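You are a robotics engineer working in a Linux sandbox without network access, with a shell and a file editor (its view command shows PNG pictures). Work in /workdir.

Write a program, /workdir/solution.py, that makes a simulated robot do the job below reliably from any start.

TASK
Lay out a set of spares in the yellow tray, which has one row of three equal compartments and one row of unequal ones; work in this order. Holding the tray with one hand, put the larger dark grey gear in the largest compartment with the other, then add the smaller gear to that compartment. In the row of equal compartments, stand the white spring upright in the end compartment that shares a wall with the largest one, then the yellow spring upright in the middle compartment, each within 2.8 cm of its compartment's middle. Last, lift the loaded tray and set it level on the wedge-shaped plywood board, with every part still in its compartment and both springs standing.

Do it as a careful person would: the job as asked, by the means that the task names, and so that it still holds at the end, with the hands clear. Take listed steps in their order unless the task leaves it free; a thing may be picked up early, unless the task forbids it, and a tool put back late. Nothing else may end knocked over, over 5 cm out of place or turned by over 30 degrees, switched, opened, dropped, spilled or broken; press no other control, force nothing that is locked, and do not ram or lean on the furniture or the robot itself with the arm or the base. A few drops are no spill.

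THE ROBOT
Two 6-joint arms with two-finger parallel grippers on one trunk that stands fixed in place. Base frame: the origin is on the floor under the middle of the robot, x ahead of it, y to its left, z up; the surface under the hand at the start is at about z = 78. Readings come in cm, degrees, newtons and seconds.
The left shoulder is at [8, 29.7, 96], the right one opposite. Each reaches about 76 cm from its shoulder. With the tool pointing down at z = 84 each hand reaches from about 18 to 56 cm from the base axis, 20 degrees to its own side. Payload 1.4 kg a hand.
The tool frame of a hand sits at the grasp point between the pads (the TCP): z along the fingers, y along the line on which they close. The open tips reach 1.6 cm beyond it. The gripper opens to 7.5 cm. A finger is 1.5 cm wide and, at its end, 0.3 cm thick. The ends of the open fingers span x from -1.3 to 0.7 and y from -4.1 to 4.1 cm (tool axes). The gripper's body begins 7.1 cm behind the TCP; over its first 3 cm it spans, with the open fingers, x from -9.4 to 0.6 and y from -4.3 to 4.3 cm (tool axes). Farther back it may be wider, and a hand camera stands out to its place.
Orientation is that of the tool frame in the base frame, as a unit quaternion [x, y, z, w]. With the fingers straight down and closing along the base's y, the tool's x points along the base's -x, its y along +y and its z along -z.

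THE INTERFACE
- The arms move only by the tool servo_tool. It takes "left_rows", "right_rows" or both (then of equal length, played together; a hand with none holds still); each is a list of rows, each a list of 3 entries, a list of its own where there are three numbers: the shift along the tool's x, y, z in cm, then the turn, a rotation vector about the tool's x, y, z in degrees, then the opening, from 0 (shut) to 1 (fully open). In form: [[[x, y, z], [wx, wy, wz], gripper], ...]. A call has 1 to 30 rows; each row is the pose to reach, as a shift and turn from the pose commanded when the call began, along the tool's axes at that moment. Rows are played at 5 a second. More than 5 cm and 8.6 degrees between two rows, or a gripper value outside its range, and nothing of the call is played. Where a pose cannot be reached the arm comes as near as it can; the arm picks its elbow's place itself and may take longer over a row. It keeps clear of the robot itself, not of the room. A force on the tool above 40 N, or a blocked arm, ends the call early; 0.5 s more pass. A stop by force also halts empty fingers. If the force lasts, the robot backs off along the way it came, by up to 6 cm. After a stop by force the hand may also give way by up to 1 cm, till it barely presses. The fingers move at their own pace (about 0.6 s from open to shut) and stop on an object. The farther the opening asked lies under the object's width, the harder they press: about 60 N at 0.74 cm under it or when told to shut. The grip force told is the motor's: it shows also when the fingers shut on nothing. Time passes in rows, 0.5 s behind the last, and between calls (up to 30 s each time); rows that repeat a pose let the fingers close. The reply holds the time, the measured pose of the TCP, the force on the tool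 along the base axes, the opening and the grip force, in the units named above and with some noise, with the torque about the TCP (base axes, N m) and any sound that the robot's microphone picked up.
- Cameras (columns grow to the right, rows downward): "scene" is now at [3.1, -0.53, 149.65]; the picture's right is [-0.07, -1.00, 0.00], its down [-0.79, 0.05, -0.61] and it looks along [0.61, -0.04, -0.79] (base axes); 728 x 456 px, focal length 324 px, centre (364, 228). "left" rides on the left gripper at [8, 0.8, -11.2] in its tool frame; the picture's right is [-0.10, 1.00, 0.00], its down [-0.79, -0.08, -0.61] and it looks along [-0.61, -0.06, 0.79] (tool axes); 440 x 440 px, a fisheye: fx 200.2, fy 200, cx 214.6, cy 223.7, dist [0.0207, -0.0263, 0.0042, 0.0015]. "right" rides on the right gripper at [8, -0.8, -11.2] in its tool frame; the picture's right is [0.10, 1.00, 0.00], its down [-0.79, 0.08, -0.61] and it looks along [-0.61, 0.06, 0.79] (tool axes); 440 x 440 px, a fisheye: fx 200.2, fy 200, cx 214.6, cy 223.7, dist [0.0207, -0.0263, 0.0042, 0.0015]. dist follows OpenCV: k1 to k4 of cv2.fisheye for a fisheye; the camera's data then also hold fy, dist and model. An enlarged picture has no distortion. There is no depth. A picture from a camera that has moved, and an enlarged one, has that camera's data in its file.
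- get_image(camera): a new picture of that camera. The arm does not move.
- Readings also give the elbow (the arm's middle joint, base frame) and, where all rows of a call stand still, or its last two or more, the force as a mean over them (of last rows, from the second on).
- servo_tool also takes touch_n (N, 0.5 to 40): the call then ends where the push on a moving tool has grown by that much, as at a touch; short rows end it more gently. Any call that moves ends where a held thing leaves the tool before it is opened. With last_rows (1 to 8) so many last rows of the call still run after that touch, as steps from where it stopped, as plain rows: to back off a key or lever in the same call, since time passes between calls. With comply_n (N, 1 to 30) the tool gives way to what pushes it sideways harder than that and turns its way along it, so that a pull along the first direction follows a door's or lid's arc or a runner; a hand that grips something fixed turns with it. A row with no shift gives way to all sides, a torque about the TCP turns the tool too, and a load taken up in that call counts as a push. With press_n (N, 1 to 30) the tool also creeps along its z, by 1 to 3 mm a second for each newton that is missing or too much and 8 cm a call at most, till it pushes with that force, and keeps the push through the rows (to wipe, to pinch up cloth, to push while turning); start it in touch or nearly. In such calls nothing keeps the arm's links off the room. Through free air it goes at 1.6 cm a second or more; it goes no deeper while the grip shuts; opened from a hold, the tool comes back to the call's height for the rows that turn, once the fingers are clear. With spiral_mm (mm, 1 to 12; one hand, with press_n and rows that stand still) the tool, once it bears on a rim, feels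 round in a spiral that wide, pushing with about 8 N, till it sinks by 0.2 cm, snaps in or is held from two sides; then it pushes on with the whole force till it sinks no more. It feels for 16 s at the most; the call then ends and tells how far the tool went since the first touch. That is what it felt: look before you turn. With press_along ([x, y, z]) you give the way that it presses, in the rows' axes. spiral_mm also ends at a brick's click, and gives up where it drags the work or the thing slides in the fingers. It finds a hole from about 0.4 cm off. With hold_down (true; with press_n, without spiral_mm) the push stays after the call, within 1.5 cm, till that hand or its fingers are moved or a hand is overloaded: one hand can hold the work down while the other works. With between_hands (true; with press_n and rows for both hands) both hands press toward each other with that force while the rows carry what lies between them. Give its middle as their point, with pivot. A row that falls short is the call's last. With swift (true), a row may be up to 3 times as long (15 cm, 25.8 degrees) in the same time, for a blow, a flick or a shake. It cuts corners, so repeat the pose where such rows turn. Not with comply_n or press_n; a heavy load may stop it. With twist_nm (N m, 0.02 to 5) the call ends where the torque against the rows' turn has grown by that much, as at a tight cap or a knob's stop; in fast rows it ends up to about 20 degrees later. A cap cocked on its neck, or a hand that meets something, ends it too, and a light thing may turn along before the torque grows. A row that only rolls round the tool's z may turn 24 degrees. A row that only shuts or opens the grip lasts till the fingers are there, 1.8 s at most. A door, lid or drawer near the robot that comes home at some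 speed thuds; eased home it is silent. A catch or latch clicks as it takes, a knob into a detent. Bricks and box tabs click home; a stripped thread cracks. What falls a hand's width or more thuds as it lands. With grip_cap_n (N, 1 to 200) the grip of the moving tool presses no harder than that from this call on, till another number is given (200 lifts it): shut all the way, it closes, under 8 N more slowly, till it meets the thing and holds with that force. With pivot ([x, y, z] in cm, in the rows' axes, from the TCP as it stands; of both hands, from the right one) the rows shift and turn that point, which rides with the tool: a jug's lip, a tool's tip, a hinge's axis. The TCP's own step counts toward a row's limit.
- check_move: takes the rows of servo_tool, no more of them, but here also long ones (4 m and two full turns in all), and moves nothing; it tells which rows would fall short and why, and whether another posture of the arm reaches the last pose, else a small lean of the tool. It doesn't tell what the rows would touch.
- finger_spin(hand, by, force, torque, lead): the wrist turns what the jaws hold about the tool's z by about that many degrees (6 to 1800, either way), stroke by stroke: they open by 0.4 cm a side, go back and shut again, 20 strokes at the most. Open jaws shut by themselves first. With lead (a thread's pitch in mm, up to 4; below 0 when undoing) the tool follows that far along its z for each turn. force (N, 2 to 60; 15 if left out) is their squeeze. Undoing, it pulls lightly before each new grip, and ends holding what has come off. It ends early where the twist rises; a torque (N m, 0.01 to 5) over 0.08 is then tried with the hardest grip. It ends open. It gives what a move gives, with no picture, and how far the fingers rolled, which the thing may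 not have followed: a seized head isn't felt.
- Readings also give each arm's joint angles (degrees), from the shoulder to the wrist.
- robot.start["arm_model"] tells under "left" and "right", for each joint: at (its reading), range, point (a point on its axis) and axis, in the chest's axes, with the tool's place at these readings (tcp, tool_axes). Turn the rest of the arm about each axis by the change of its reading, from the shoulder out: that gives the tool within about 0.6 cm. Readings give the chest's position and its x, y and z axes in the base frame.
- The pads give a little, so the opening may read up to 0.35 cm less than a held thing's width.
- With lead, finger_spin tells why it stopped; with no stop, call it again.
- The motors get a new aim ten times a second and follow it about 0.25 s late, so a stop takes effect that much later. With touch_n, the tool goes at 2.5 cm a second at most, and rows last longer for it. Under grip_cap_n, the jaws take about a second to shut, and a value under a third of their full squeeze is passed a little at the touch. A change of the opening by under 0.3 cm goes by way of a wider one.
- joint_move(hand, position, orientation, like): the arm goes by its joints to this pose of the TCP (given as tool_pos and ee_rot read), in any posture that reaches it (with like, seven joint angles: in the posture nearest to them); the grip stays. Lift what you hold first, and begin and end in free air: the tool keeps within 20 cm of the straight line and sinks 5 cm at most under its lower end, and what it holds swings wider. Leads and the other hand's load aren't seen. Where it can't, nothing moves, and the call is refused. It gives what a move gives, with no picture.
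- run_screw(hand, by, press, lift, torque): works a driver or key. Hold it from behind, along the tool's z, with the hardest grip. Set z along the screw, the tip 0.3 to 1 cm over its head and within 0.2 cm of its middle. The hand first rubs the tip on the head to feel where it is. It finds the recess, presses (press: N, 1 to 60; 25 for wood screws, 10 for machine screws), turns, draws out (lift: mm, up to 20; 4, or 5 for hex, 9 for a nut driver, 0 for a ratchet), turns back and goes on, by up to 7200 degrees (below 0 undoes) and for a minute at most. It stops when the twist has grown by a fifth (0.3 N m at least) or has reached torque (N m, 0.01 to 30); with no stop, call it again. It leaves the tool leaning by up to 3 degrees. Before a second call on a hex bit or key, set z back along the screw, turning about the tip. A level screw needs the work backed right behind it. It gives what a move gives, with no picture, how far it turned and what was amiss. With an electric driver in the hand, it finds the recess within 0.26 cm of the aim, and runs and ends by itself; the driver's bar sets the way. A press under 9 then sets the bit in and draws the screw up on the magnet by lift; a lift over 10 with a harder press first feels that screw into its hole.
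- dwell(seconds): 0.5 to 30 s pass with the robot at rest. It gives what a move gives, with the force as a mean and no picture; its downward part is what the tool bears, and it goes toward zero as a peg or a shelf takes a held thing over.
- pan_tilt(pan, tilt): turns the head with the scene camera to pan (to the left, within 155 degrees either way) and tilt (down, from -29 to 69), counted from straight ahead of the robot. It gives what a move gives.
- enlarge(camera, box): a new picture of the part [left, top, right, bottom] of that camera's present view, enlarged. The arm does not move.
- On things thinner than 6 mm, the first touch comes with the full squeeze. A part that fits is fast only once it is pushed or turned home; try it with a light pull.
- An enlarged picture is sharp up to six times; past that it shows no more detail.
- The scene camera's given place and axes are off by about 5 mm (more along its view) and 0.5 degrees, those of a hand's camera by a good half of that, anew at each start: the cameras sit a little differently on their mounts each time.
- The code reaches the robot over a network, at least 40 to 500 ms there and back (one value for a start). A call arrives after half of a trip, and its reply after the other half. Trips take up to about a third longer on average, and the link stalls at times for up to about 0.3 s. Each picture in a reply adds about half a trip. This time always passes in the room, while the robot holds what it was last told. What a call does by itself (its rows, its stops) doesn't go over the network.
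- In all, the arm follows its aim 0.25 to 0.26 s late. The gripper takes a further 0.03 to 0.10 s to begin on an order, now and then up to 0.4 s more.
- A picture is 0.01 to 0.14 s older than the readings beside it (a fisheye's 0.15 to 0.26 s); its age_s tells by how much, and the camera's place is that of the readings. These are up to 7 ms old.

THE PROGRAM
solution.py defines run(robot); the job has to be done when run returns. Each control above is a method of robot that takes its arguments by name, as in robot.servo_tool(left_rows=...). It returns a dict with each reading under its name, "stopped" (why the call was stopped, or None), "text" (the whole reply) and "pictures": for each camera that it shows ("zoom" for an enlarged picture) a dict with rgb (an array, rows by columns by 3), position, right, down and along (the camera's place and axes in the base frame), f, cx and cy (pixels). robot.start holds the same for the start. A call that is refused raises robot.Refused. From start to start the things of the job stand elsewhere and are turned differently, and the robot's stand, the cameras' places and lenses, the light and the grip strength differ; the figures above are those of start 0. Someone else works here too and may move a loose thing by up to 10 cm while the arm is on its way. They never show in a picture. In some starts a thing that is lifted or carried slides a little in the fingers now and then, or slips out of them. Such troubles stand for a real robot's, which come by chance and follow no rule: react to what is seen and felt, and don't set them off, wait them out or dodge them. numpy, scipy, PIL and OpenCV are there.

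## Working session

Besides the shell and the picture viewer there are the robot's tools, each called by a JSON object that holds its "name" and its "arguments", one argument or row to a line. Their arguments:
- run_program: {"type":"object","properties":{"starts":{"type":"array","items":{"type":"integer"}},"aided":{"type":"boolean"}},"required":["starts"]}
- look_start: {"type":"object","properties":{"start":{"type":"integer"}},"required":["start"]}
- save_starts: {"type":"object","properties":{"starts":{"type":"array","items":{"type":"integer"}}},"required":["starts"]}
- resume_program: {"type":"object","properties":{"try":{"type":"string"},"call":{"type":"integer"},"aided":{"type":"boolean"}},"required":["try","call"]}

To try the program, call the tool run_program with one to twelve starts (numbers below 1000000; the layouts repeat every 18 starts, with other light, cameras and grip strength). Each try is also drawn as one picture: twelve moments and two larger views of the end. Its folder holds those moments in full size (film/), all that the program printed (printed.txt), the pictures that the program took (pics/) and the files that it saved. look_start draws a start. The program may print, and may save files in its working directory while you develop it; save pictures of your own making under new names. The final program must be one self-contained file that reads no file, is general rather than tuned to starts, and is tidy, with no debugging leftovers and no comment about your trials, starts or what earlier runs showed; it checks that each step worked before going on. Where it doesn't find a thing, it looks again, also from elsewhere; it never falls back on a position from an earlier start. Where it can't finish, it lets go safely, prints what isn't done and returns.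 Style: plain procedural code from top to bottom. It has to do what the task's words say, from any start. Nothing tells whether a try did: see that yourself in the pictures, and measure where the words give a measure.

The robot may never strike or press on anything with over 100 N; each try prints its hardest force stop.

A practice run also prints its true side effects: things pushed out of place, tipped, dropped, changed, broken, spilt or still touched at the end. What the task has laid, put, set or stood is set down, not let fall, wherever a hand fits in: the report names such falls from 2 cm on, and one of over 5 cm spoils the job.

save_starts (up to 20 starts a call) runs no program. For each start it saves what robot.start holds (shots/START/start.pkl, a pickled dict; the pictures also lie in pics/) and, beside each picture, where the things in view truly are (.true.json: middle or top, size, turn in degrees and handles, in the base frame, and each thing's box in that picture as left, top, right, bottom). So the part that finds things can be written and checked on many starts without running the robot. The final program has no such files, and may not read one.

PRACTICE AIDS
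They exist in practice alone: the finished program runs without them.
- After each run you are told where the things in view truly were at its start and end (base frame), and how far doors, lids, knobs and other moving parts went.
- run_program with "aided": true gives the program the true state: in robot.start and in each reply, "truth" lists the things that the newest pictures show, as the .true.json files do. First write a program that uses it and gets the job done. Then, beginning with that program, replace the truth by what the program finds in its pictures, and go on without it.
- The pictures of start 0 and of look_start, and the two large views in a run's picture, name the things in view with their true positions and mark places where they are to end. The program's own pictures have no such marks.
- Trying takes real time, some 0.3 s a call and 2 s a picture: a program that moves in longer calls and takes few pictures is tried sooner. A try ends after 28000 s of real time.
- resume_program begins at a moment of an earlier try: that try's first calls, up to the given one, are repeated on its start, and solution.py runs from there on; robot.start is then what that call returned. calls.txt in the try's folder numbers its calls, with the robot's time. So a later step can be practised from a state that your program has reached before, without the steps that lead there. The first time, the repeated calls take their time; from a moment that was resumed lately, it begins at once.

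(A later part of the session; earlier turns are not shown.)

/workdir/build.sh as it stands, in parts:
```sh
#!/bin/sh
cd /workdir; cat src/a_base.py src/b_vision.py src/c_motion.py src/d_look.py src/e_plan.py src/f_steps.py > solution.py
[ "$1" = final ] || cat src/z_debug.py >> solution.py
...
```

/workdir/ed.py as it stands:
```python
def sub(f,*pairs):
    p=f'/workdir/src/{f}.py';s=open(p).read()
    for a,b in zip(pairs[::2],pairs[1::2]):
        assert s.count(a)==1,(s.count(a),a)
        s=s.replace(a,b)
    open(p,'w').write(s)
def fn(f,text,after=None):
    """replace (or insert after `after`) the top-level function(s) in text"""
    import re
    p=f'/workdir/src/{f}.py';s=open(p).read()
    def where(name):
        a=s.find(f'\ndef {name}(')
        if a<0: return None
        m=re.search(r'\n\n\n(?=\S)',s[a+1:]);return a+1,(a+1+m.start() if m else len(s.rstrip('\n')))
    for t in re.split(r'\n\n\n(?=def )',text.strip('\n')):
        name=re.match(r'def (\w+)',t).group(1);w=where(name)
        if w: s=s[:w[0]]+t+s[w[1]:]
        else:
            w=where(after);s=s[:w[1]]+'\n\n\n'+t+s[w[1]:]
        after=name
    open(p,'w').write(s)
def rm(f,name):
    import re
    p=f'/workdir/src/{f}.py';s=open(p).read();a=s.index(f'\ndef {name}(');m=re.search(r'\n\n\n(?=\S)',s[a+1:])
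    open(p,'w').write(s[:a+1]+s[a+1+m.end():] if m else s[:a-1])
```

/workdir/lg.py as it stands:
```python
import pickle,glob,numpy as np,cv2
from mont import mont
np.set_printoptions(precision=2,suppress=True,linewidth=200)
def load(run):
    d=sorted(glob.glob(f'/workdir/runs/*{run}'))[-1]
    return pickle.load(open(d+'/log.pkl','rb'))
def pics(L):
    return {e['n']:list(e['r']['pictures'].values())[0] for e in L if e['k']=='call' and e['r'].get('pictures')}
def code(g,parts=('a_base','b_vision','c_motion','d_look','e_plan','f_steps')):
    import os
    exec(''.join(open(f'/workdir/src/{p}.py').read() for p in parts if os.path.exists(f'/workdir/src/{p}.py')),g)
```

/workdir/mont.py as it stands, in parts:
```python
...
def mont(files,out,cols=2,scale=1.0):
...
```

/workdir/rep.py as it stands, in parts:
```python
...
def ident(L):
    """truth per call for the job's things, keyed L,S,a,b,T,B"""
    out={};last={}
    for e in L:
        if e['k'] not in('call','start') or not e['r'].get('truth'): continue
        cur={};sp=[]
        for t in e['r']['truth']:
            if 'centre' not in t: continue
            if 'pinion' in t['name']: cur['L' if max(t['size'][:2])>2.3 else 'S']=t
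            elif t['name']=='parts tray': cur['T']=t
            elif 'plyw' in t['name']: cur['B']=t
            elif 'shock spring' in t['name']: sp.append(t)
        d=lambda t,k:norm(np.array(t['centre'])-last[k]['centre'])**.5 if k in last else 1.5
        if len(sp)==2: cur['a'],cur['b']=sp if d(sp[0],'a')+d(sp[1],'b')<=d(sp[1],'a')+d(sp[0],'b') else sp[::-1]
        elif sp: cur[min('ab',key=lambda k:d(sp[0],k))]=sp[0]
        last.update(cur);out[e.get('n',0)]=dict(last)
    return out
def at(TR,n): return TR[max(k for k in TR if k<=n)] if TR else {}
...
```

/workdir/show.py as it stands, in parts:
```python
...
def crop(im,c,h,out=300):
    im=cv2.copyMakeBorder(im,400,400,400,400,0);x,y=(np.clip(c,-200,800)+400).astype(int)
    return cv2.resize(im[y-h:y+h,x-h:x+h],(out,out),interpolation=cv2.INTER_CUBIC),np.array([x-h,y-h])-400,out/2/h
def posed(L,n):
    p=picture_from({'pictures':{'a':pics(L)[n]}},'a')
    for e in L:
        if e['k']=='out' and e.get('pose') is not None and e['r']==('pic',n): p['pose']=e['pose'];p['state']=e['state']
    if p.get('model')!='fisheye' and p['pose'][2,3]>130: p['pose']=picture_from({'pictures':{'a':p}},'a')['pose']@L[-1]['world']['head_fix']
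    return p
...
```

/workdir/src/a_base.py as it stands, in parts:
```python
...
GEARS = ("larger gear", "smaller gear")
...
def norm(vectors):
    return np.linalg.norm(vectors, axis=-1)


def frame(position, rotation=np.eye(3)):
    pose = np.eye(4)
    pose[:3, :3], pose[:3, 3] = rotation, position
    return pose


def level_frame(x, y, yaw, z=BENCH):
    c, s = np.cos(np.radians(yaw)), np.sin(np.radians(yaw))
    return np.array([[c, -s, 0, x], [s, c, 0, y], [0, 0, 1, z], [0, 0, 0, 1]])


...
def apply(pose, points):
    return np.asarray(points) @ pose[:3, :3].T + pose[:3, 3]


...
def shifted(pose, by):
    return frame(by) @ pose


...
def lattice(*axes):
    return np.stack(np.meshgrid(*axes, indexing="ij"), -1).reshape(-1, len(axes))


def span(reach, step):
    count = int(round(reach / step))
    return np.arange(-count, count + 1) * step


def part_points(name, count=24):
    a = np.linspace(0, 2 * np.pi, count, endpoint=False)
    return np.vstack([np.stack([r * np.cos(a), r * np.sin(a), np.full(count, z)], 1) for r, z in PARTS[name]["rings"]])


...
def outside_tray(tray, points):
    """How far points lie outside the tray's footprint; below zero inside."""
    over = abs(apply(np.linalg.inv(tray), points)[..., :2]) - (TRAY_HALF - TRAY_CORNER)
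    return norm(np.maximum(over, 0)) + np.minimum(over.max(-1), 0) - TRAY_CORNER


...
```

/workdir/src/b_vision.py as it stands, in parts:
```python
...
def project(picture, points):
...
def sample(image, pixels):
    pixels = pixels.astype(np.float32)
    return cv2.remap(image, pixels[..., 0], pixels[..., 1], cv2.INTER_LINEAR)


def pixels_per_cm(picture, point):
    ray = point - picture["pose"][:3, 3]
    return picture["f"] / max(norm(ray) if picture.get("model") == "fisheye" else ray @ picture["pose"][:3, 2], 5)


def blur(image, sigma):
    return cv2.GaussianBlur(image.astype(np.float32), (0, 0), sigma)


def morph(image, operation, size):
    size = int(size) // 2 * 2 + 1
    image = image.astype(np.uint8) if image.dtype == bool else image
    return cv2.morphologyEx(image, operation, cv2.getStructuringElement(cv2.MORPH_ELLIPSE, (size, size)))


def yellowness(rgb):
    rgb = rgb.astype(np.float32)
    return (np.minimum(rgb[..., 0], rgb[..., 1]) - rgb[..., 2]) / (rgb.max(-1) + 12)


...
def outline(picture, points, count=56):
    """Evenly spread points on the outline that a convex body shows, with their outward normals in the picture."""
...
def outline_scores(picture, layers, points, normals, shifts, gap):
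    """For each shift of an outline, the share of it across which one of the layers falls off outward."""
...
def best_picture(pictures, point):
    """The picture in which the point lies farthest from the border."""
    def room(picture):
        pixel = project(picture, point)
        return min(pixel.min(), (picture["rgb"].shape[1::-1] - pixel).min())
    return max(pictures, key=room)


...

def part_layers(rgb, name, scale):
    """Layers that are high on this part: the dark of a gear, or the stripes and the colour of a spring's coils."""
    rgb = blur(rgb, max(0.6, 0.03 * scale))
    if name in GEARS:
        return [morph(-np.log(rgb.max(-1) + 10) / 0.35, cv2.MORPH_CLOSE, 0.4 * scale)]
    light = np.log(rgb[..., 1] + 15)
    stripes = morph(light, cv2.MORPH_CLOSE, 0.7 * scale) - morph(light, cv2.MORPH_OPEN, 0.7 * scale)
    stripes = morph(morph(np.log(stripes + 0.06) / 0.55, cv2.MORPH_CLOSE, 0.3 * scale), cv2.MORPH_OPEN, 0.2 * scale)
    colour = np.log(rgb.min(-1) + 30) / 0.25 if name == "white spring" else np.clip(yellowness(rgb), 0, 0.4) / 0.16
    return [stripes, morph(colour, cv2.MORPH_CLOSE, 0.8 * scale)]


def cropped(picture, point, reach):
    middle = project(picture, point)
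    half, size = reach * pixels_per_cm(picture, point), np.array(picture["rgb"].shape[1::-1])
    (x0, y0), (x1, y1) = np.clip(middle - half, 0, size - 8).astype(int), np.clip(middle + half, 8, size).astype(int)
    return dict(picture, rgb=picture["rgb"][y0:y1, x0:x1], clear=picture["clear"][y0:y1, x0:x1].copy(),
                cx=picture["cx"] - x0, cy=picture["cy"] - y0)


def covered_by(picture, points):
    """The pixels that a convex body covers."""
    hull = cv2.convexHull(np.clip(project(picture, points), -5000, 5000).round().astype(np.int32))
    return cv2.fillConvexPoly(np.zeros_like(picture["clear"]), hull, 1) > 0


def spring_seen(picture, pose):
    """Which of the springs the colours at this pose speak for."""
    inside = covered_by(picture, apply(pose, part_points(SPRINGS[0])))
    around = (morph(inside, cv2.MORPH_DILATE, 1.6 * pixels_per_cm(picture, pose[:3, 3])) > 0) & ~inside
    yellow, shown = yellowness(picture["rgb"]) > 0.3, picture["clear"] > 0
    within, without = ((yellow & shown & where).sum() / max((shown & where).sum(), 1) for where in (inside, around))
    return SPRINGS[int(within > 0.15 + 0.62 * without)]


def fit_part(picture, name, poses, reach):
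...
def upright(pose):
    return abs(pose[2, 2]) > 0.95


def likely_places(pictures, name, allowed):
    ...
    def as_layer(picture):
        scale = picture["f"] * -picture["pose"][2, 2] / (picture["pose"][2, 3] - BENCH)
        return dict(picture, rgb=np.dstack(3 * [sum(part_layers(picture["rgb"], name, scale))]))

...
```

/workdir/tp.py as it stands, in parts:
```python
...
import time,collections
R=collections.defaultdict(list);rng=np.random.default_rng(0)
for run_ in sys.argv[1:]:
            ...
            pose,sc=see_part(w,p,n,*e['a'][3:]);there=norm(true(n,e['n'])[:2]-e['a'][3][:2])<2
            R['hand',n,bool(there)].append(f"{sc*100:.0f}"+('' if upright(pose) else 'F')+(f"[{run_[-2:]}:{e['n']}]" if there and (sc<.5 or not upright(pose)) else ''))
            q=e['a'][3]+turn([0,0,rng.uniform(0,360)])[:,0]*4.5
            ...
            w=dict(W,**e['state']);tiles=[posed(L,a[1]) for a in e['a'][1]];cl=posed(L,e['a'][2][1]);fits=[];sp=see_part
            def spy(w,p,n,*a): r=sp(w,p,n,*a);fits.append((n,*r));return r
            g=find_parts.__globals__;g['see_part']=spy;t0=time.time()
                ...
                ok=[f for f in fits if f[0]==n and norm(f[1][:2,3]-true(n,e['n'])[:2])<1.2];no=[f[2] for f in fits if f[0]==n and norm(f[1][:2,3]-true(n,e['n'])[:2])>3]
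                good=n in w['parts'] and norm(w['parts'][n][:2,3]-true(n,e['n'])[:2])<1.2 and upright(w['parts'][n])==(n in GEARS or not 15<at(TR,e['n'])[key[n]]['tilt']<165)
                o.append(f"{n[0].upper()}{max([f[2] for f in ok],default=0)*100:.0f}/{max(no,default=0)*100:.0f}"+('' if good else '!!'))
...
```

View /workdir/v/a.png

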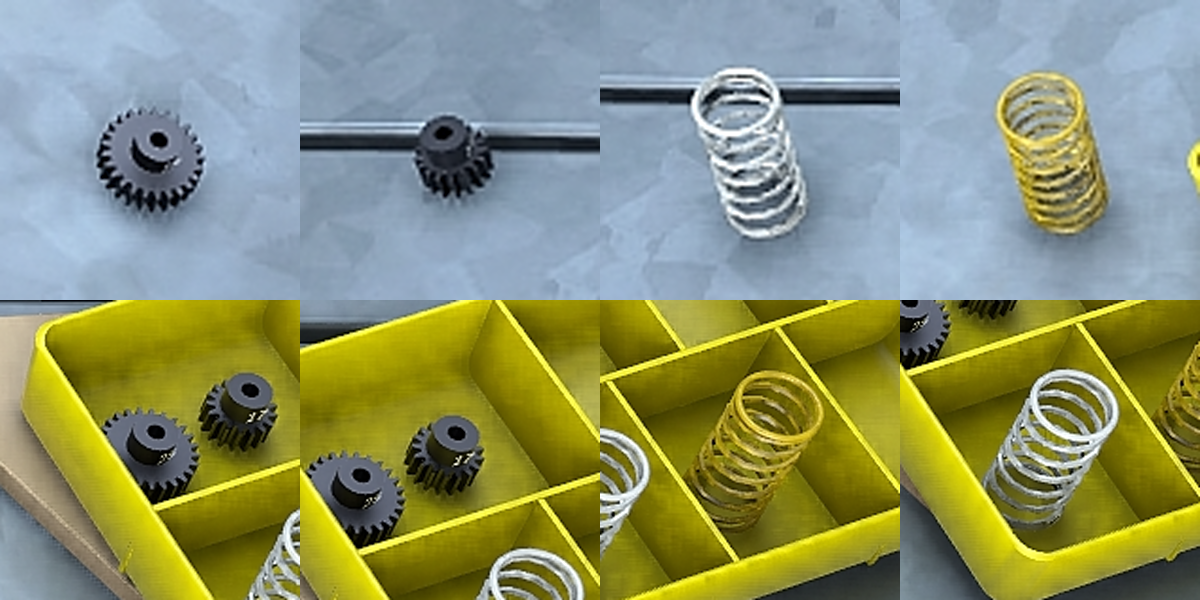

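```bash
cd /workdir && cat > t2.py <<'E'
from show import *
ims=[]
for r in ('009_start16','009_start0','009_start3'):
    L=load(r)
    print(r,[(e['a'][2][0],e['a'][1][1]) for e in L if e['k']=='in' and e['name']=='see_part' and pics(L)[e['a'][1][1]].get('model')=='fisheye' and 'spring' in e['a'][2]])
E
python3 t2.py; python3 rep.py 009
```

```text
009_start16 [('w', 82), ('w', 91), ('w', 100), ('w', 103), ('w', 116), ('y', 118), ('y', 120), ('y', 131)]
009_start0 [('w', 145), ('w', 148), ('w', 159), ('w', 162), ('w', 173), ('w', 175)]
009_start3 []
0 | Tl@19 61 51 w0.13 55 54 55 60 Hr@41 79 56 w0.21 33 Ll@52 82 84 w2.55 > !60:the left hand was stopped: stopped in row 12 (left hand): the held thing left the tool; the commanded  > !65:the larger gear has slipped out') | Hr@77 93 53 w0.21 29 Ll@85 20 !88:the larger gear is no longer as it was') | Hr@98 85 48 w0.21 35 Ll@105 71 70 w2.57 > 57 92 Sl@121 76 85 w1.77 > 64 84 Wl@140 50 32 !148:the white spring is no longer as it was') | Wl@156 46 29 !162:the white spring is no longer as it was') | Wl@170 50 35 !175:the white spring is no longer as it was')
   => L(5.8,-2.9) S(2.3,-3.2) a(28.0,-16.8) b(36.2,-9.9) T(16.1,22.6,z1.5,t0)
3 | Tr@18 69 40 w0.14 46 58 59 70 Lr@37 83 83 w2.55 > 92 Hr@54 57 48 w0.24 37 Ll@62 78 76 w2.53 > 53 93 Sl@79 90 40 !84:the smaller gear is no longer as it was') | Hr@96 71 54 w0.24 43 Sl@106 91 32 !111:the smaller gear is no longer as it was') | Hr@123 68 67 w0.22 45 Sl@133 90 28 !139:the smaller gear is no longer as it was') | Hr@151 61 54 w0.24 62 Sl@160 90 40 !166:the smaller gear is no longer as it was') | Hr@178 75 51 w0.22 34 Sl@185 91 35 !190:the smaller gear is no longer as it was') | Hr@202 90 46 w0.22 33 Sl@212 91 40 !217:the smaller gear is no longer as it was')
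   => L(5.7,-2.9) S(2.4,-17.6) a(10.9,-22.4) b(8.7,-14.2) T(23.9,-36.1,z1.5,t0)
16 | Lr@18 96 97 w2.53 > 97 Hr@33 88 86 w0.22 38 Ll@42 70 78 w2.56 > 54 84 Sl@58 89 87 w1.79 > 41 80 Wl@77 44 !82:the white spring is no longer as it was') | Wl@88 38 !91:the white spring is no longer as it was') | Wl@97 48 48 w2.30 > 71 99 Yl@116 91 89 w2.24 > 82 66 Tr@131 90 62 w0.10 66 84 82 90 | !158:neither hand can take the white spring') | |
   => L(5.7,-2.7) S(2.6,-3.1) a(-0.0,3.2) b(5.2,3.3) T(1.0,0.3,z2.3,t0)
```

```bash
cd /workdir && cat > t2.py <<'E'
from show import *
ims=[];rows=[[],[],[]]
def norm8(x,a,b): return np.dstack(3*[np.clip((x-a)/(b-a)*255,0,255).astype(np.uint8)])
L=load('009_start16');P=pics(L)
for n,name in ((100,'white spring'),(103,'white spring'),(116,'white spring'),(120,'yellow spring'),(131,'yellow spring'),(158,'yellow spring')):
    if n==158:
        e=[e for e in L if e['k']=='in' and e['name']=='find_parts' and e['n']==158][0];c=e['state']['parts'][name][:3,3]
    else:
        e=[e for e in L if e['k']=='in' and e['name']=='see_part' and e['a'][1][1]==n][0];c=e['a'][3]
    p=posed(L,n);im=crop(p['rgb'],project(p,c),int(4*pixels_per_cm(p,c)),220)[0];f=im.astype(float)+15
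    rows[0].append(im);rows[1].append(norm8(np.log(f[...,0]/f[...,1]),-.2,.3));rows[2].append(norm8(np.log(f.min(-1)),3,5.7))
mont(sum(rows,[]),'v/a.png',6,1)
E
python3 t2.py
```

```text
(no output)
```

View /workdir/v/a.png

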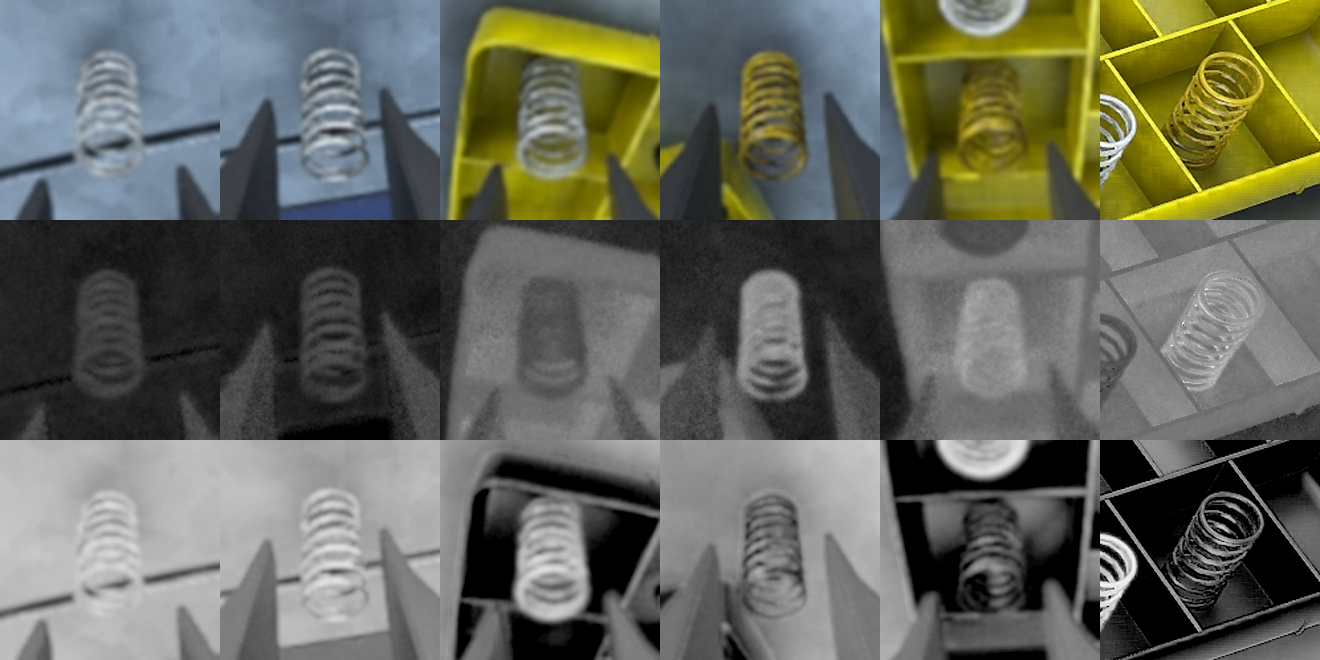

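```bash
cd /workdir && cat > t3.py <<'E'
from show import *
def coil(p,pose,pitch,ch,zr=1.8):
    a,z=np.meshgrid(np.linspace(0,2*np.pi,48,endpoint=False),np.arange(-zr,zr,0.05))
    pts=apply(pose,np.stack([.92*np.cos(a),.92*np.sin(a),z],-1))
    v=sample(ch,project(p,pts));w=np.hanning(len(z)+2)[1:-1,None]**.5
    v=v-cv2.GaussianBlur(v,(1,0),0,sigmaY=6)
    c=(w*v*np.exp(1j*(2*np.pi*z/pitch-a))).sum()/(w+0*v).sum()
    return abs(c)/np.sqrt((w*v*v).sum()/(w+0*v).sum())*1.414,abs(c)
L=load('009_start16');W=L[-1]['world'];TR=ident(L);ims=[]
for e in L:
    if e['k']=='in' and e['name']=='find_parts' and e['n'] in (8,158):
        t=at(TR,e['n']);off=e['state']['tray']@np.linalg.inv(level_frame(*t['T']['centre'][:2],t['T']['yaw'],e['state']['tray'][2,3]))
        tiles=[posed(L,a[1]) for a in e['a'][1]];cl=posed(L,e['a'][2][1])
        for k in 'ab':
            c=apply(off,t[k]['centre']);p=cl if e['n']==158 else best_picture(tiles,c)
            ch=np.log(p['rgb'][...,0]+15.).astype(np.float32)
            best=max((coil(p,frame(c+[dx,dy,0.05]),pt,ch),pt,dx,dy) for pt in np.r_[np.arange(.45,.9,.02),-np.arange(.45,.9,.02)] for dx in span(.2,.1) for dy in span(.2,.1))
            print(k,e['n'],np.round(best[0],2),np.round(best[1:],2))
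            a,z=np.meshgrid(np.linspace(0,2*np.pi,200),np.arange(2.6,-2.6,-0.02))
            ims.append(sample(p['rgb'],project(p,c+[best[2],best[3],.05]+np.stack([.92*np.cos(a),.92*np.sin(a),z],-1))))
mont(ims,'v/a.png',4,1.3)
E
python3 t3.py
```

```text
a 8 [0.25 0.05] [ 0.75 -0.2   0.  ]
b 8 [0.39 0.04] [-0.61  0.    0.2 ]
a 158 [0.23 0.04] [ 0.59 -0.2   0.2 ]
b 158 [0.22 0.04] [ 0.77 -0.2   0.2 ]
```

View /workdir/v/a.png

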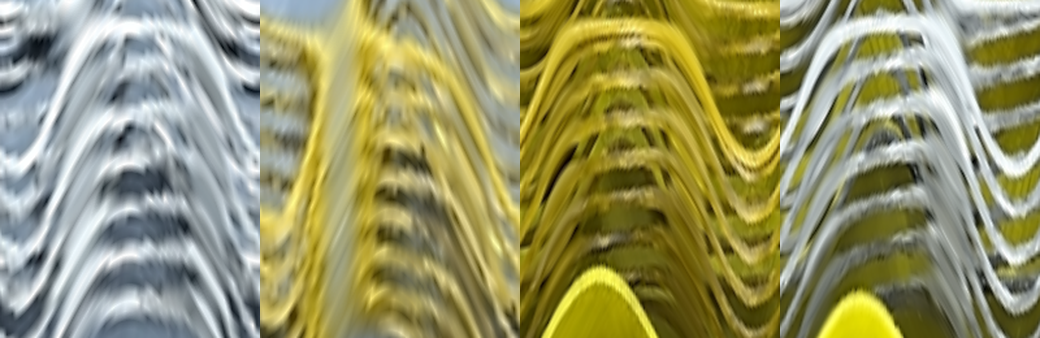

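```bash
cd /workdir && cat > e1.py <<'E'
from ed import *
fn('b_vision','''
def part_layers(rgb, name, scale):
    """Where the picture looks like a gear's dark or a spring's coils, and layers that fall off at the part's outline."""
    rgb = blur(rgb, max(0.6, 0.03 * scale))
    red, green, blue = np.moveaxis(np.log(rgb + 15), -1, 0)
    yellow = np.clip(yellowness(rgb), 0, 0.4) / 0.16
    if name in GEARS:
        dark = morph(-green / 0.35, cv2.MORPH_CLOSE, 0.4 * scale)
        return (dark > np.percentile(dark, 20) + 0.6) & (yellow < 1.6), [dark, -yellow]
    stripes = morph(red, cv2.MORPH_CLOSE, 0.7 * scale) - morph(red, cv2.MORPH_OPEN, 0.7 * scale)
    stripes = morph(morph(stripes, cv2.MORPH_CLOSE, 0.3 * scale), cv2.MORPH_OPEN, 0.7 * scale)
    colours = [(red - green) / 0.05, np.log(rgb.min(-1) + 30) / 0.25 if name == "white spring" else yellow]
    return stripes > 0.12, [np.log(stripes + 0.06) / 0.55] + [morph(layer, cv2.MORPH_CLOSE, 0.8 * scale) for layer in colours]


def fit_part(picture, name, poses, reach):
    """Slide each of the poses level, by up to reach, till the part fits the picture; gives the best and its score."""
    scale = pixels_per_cm(picture, poses[0][:3, 3])
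    alike, layers = part_layers(picture["rgb"], name, scale)
    fits = [(pose, 0.0) for pose in poses]
    for reach, step, gap in ((reach, 0.2, 0.22), (0.24, 0.04, 0.1)):
        soft = [blur(layer, 0.45 * gap * scale) for layer in layers]
        shifts = lattice(span(reach, step), span(reach, step), [0])
        tried = []
        for pose, _ in fits:
            points, normals = outline(picture, apply(pose, part_points(name)))
            within = pose[:3, 3] + (points - pose[:3, 3]) * np.resize([0.25, 0.7, 0.5], len(points))[:, None]
            pixels = project(picture, within + shifts[:, None])
            shown = sample(picture["clear"], pixels)
            filled = (sample(alike.astype(np.uint8), pixels) * shown).sum(1) / np.maximum(shown.sum(1), 0.3 * len(points))
            scores = filled * outline_scores(picture, soft, points, normals, shifts, max(gap * scale, 1.4))
            tried.append((shifted(pose, shifts[scores.argmax()]), float(scores.max())))
        fits = sorted(tried, key=lambda fit: -fit[1])[:4]
    return fits[0]
''')
sub('b_vision','sum(part_layers(picture["rgb"], name, scale))]','sum(part_layers(picture["rgb"], name, scale)[1][::2])]')
E
python3 e1.py; python3 tp.py 009_start0 009_start3 009_start16
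```

```text
009_start0 9 L83/39 S95/56 W92/42 Y99/26 3s
009_start0 156 L97/32 S77/40 W91/83 Y99/19 3s
009_start3 8 L93/39 S93/75 W92/25 Y99/19 2s
009_start16 8 L87/45 S85/66 W89/34 Y99/13 2s
009_start16 88 L96/49 S83/69 W90/79 Y99/20 2s
009_start16 158 L94/50 S64/70!! W0/94!! Y0/77!! 3s
hand larger gear False 22 22 20 13 10 9 8 5 4 1 1 0 0 0 []
hand larger gear True 67 68 69 73 76 77 77 80 81 81 82 82 84 91 []
hand smaller gear False 18 4 3 2 2 1 1 0 0 0 0 0 0 0 []
hand smaller gear True 17[t3:190] 23[t3:166] 28[t3:139] 29[t3:217] 38[t3:111] 39[16:73] 43[t3:84] 44[t0:136] 75 83 86 88 88 88 []
hand white spring False 2 1 0 0 0 0 0 0 0 0 []
hand white spring True 38[16:82] 43[16:91] 48[t0:159] 55 58 61 65 67 70 77 79 []
hand yellow spring False 1 0 0 []
hand yellow spring True 29[16:118] 48[16:131] 93 []
```

```bash
cd /workdir && python3 - <<'E'
s=open('rep.py').read()
s=s.replace("""        d=lambda t,k:norm(np.array(t['centre'])-last[k]['centre'])**.5 if k in last else 1.5
""","""        def d(t,k):
            if k not in last: return 1.5
            c=np.array(last[k]['centre'])
            if 'T' in last and 'T' in cur:
                A,B=(level_frame(*x['T']['centre'][:2],x['T']['yaw']) for x in (last,cur))
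                if outside_tray(A,c)<0: c=apply(B@np.linalg.inv(A),c)
            return norm(t['centre']-c)**.5
""")
open('rep.py','w').write(s)
s=open('tp.py').read()
s=s.replace("R=collections","from show import crop\nIMS=[]\ndef snap(p,n,pose,sc,tag):\n    c=pose[:3,3];im,o,k=crop((p['rgb']*(.75+.25*p['clear'][...,None])).astype(np.uint8),project(p,c),min(250,int(4*pixels_per_cm(p,c))),200)\n    for q in project(p,outline(p,apply(pose,part_points(n)),28)[0]): cv2.circle(im,tuple(((q+.5-o)*k).astype(int).tolist()),1,(255,0,0),-1)\n    cv2.putText(im,f'{tag} {n[0].upper()}{sc*100:.0f}',(3,14),0,.5,(255,0,255),1);IMS.append(im)\nR=collections")
s=s.replace("            R['hand',n,bool(there)]","            if there and (sc<.5 or not upright(pose)): snap(p,n,pose,sc,f\"{run_[9:]}:{e['n']}\")\n            R['hand',n,bool(there)]")
s=s.replace("fits.append((n,*r))","fits.append((n,*r,p))")
s=s.replace("                good=n in","                for f in fits:\n                    if f[0]==n and f[2]>.6 and f[2]==max(no,default=0): snap(f[3],n,f[1],f[2],'false')\n                good=n in")
s+="if IMS: mont(IMS[:24],'v/a.png',6,1)\n"
open('tp.py','w').write(s)
E
python3 tp.py 009_start0 009_start3 009_start16 | head -6
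```

```text
009_start0 9 L83/39 S95/56 W92/42 Y99/26 3s
009_start0 156 L97/32 S77/40 W91/83 Y99/19 4s
009_start3 8 L93/39 S93/75 W92/25 Y99/19 2s
009_start16 8 L87/45 S85/66 W89/34 Y99/13 2s
009_start16 88 L96/49 S83/69 W90/79 Y99/20 3s
009_start16 158 L94/50 S64/70!! W94/84 Y77/11 3s
```

View /workdir/v/a.png

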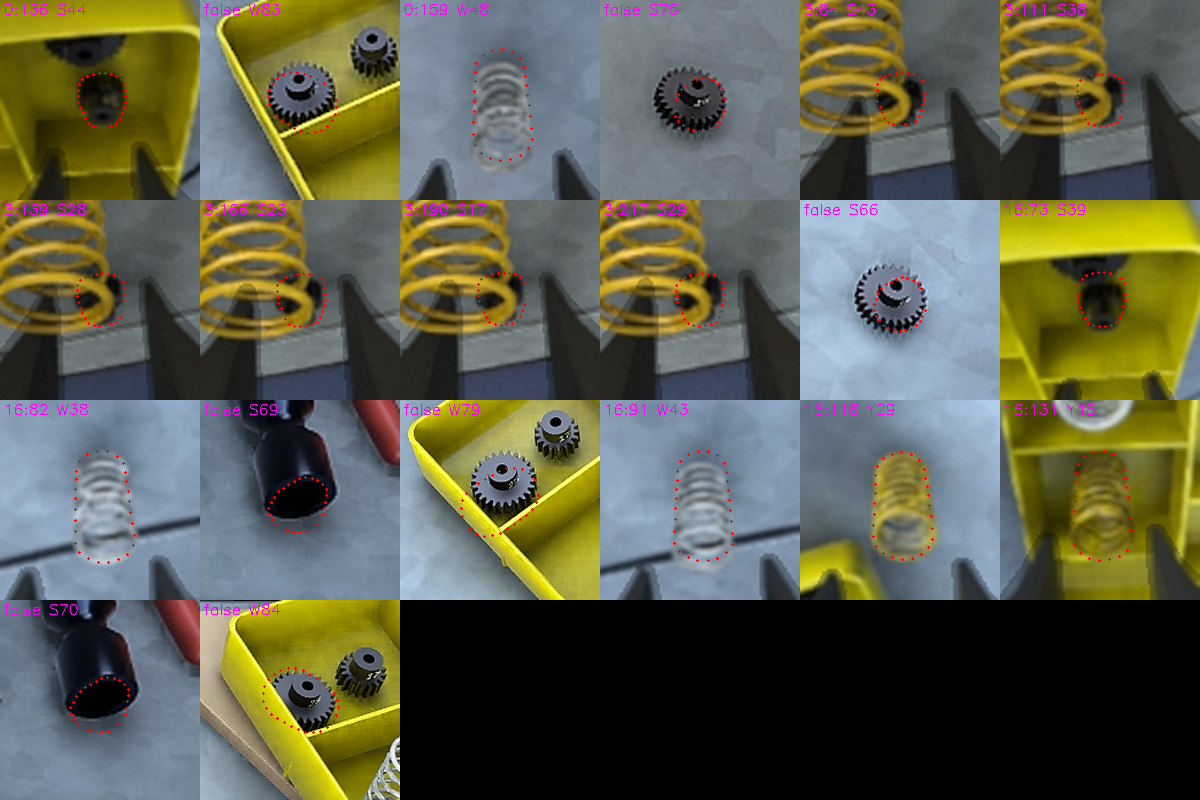

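```bash
cd /workdir && cat > t4.py <<'E'
from show import *
ims=[]
for r in ('009_start16','009_start0'):
    L=load(r)
    for e in L:
        if e['k']=='call' and e['name']=='enlarge' and e['kw']['camera']!='scene':
            p=e['r']['pictures']['zoom'];print(e['kw'],p['rgb'].shape,{k:v for k,v in p.items() if k!='rgb'});ims.append(p['rgb'])
            q=pics(L)[e['n']+1];print({k:v for k,v in q.items() if k!='rgb'});b=e['kw']['box'];ims.append(cv2.resize(q['rgb'][b[1]:b[3],b[0]:b[2]],p['rgb'].shape[1::-1],interpolation=cv2.INTER_CUBIC));break
mont(ims,'v/a.png',4,.6)
E
python3 t4.py
```

```text
{'camera': 'left', 'box': [140, 160, 290, 310]} (440, 440, 3) {'position': array([21.88, 30.83, 97.02]), 'right': array([0.09, 1.  , 0.02]), 'down': array([ 0.67, -0.07,  0.74]), 'along': array([ 0.73, -0.06, -0.68]), 'f': 524.9, 'cx': 218.5, 'cy': 183.8, 'age_s': 0.217, 'n': 11}
{'position': array([21.88, 30.83, 97.02]), 'right': array([0.09, 1.  , 0.02]), 'down': array([ 0.67, -0.07,  0.74]), 'along': array([ 0.73, -0.06, -0.68]), 'f': 200.2, 'cx': 214.6, 'cy': 223.7, 'fy': 200.0, 'dist': array([ 0.02, -0.03,  0.  ,  0.  ]), 'model': 'fisheye', 'age_s': 0.22, 'n': 12}
{'camera': 'left', 'box': [140, 160, 290, 310]} (440, 440, 3) {'position': array([28.93, 30.72, 97.04]), 'right': array([0.09, 1.  , 0.02]), 'down': array([ 0.67, -0.07,  0.74]), 'along': array([ 0.74, -0.05, -0.67]), 'f': 524.9, 'cx': 218.5, 'cy': 183.8, 'age_s': 0.241, 'n': 12}
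{'position': array([28.93, 30.72, 97.04]), 'right': array([0.09, 1.  , 0.02]), 'down': array([ 0.67, -0.07,  0.74]), 'along': array([ 0.74, -0.05, -0.67]), 'f': 200.2, 'cx': 214.6, 'cy': 223.7, 'fy': 200.0, 'dist': array([ 0.02, -0.03,  0.  ,  0.  ]), 'model': 'fisheye', 'age_s': 0.235, 'n': 13}
```

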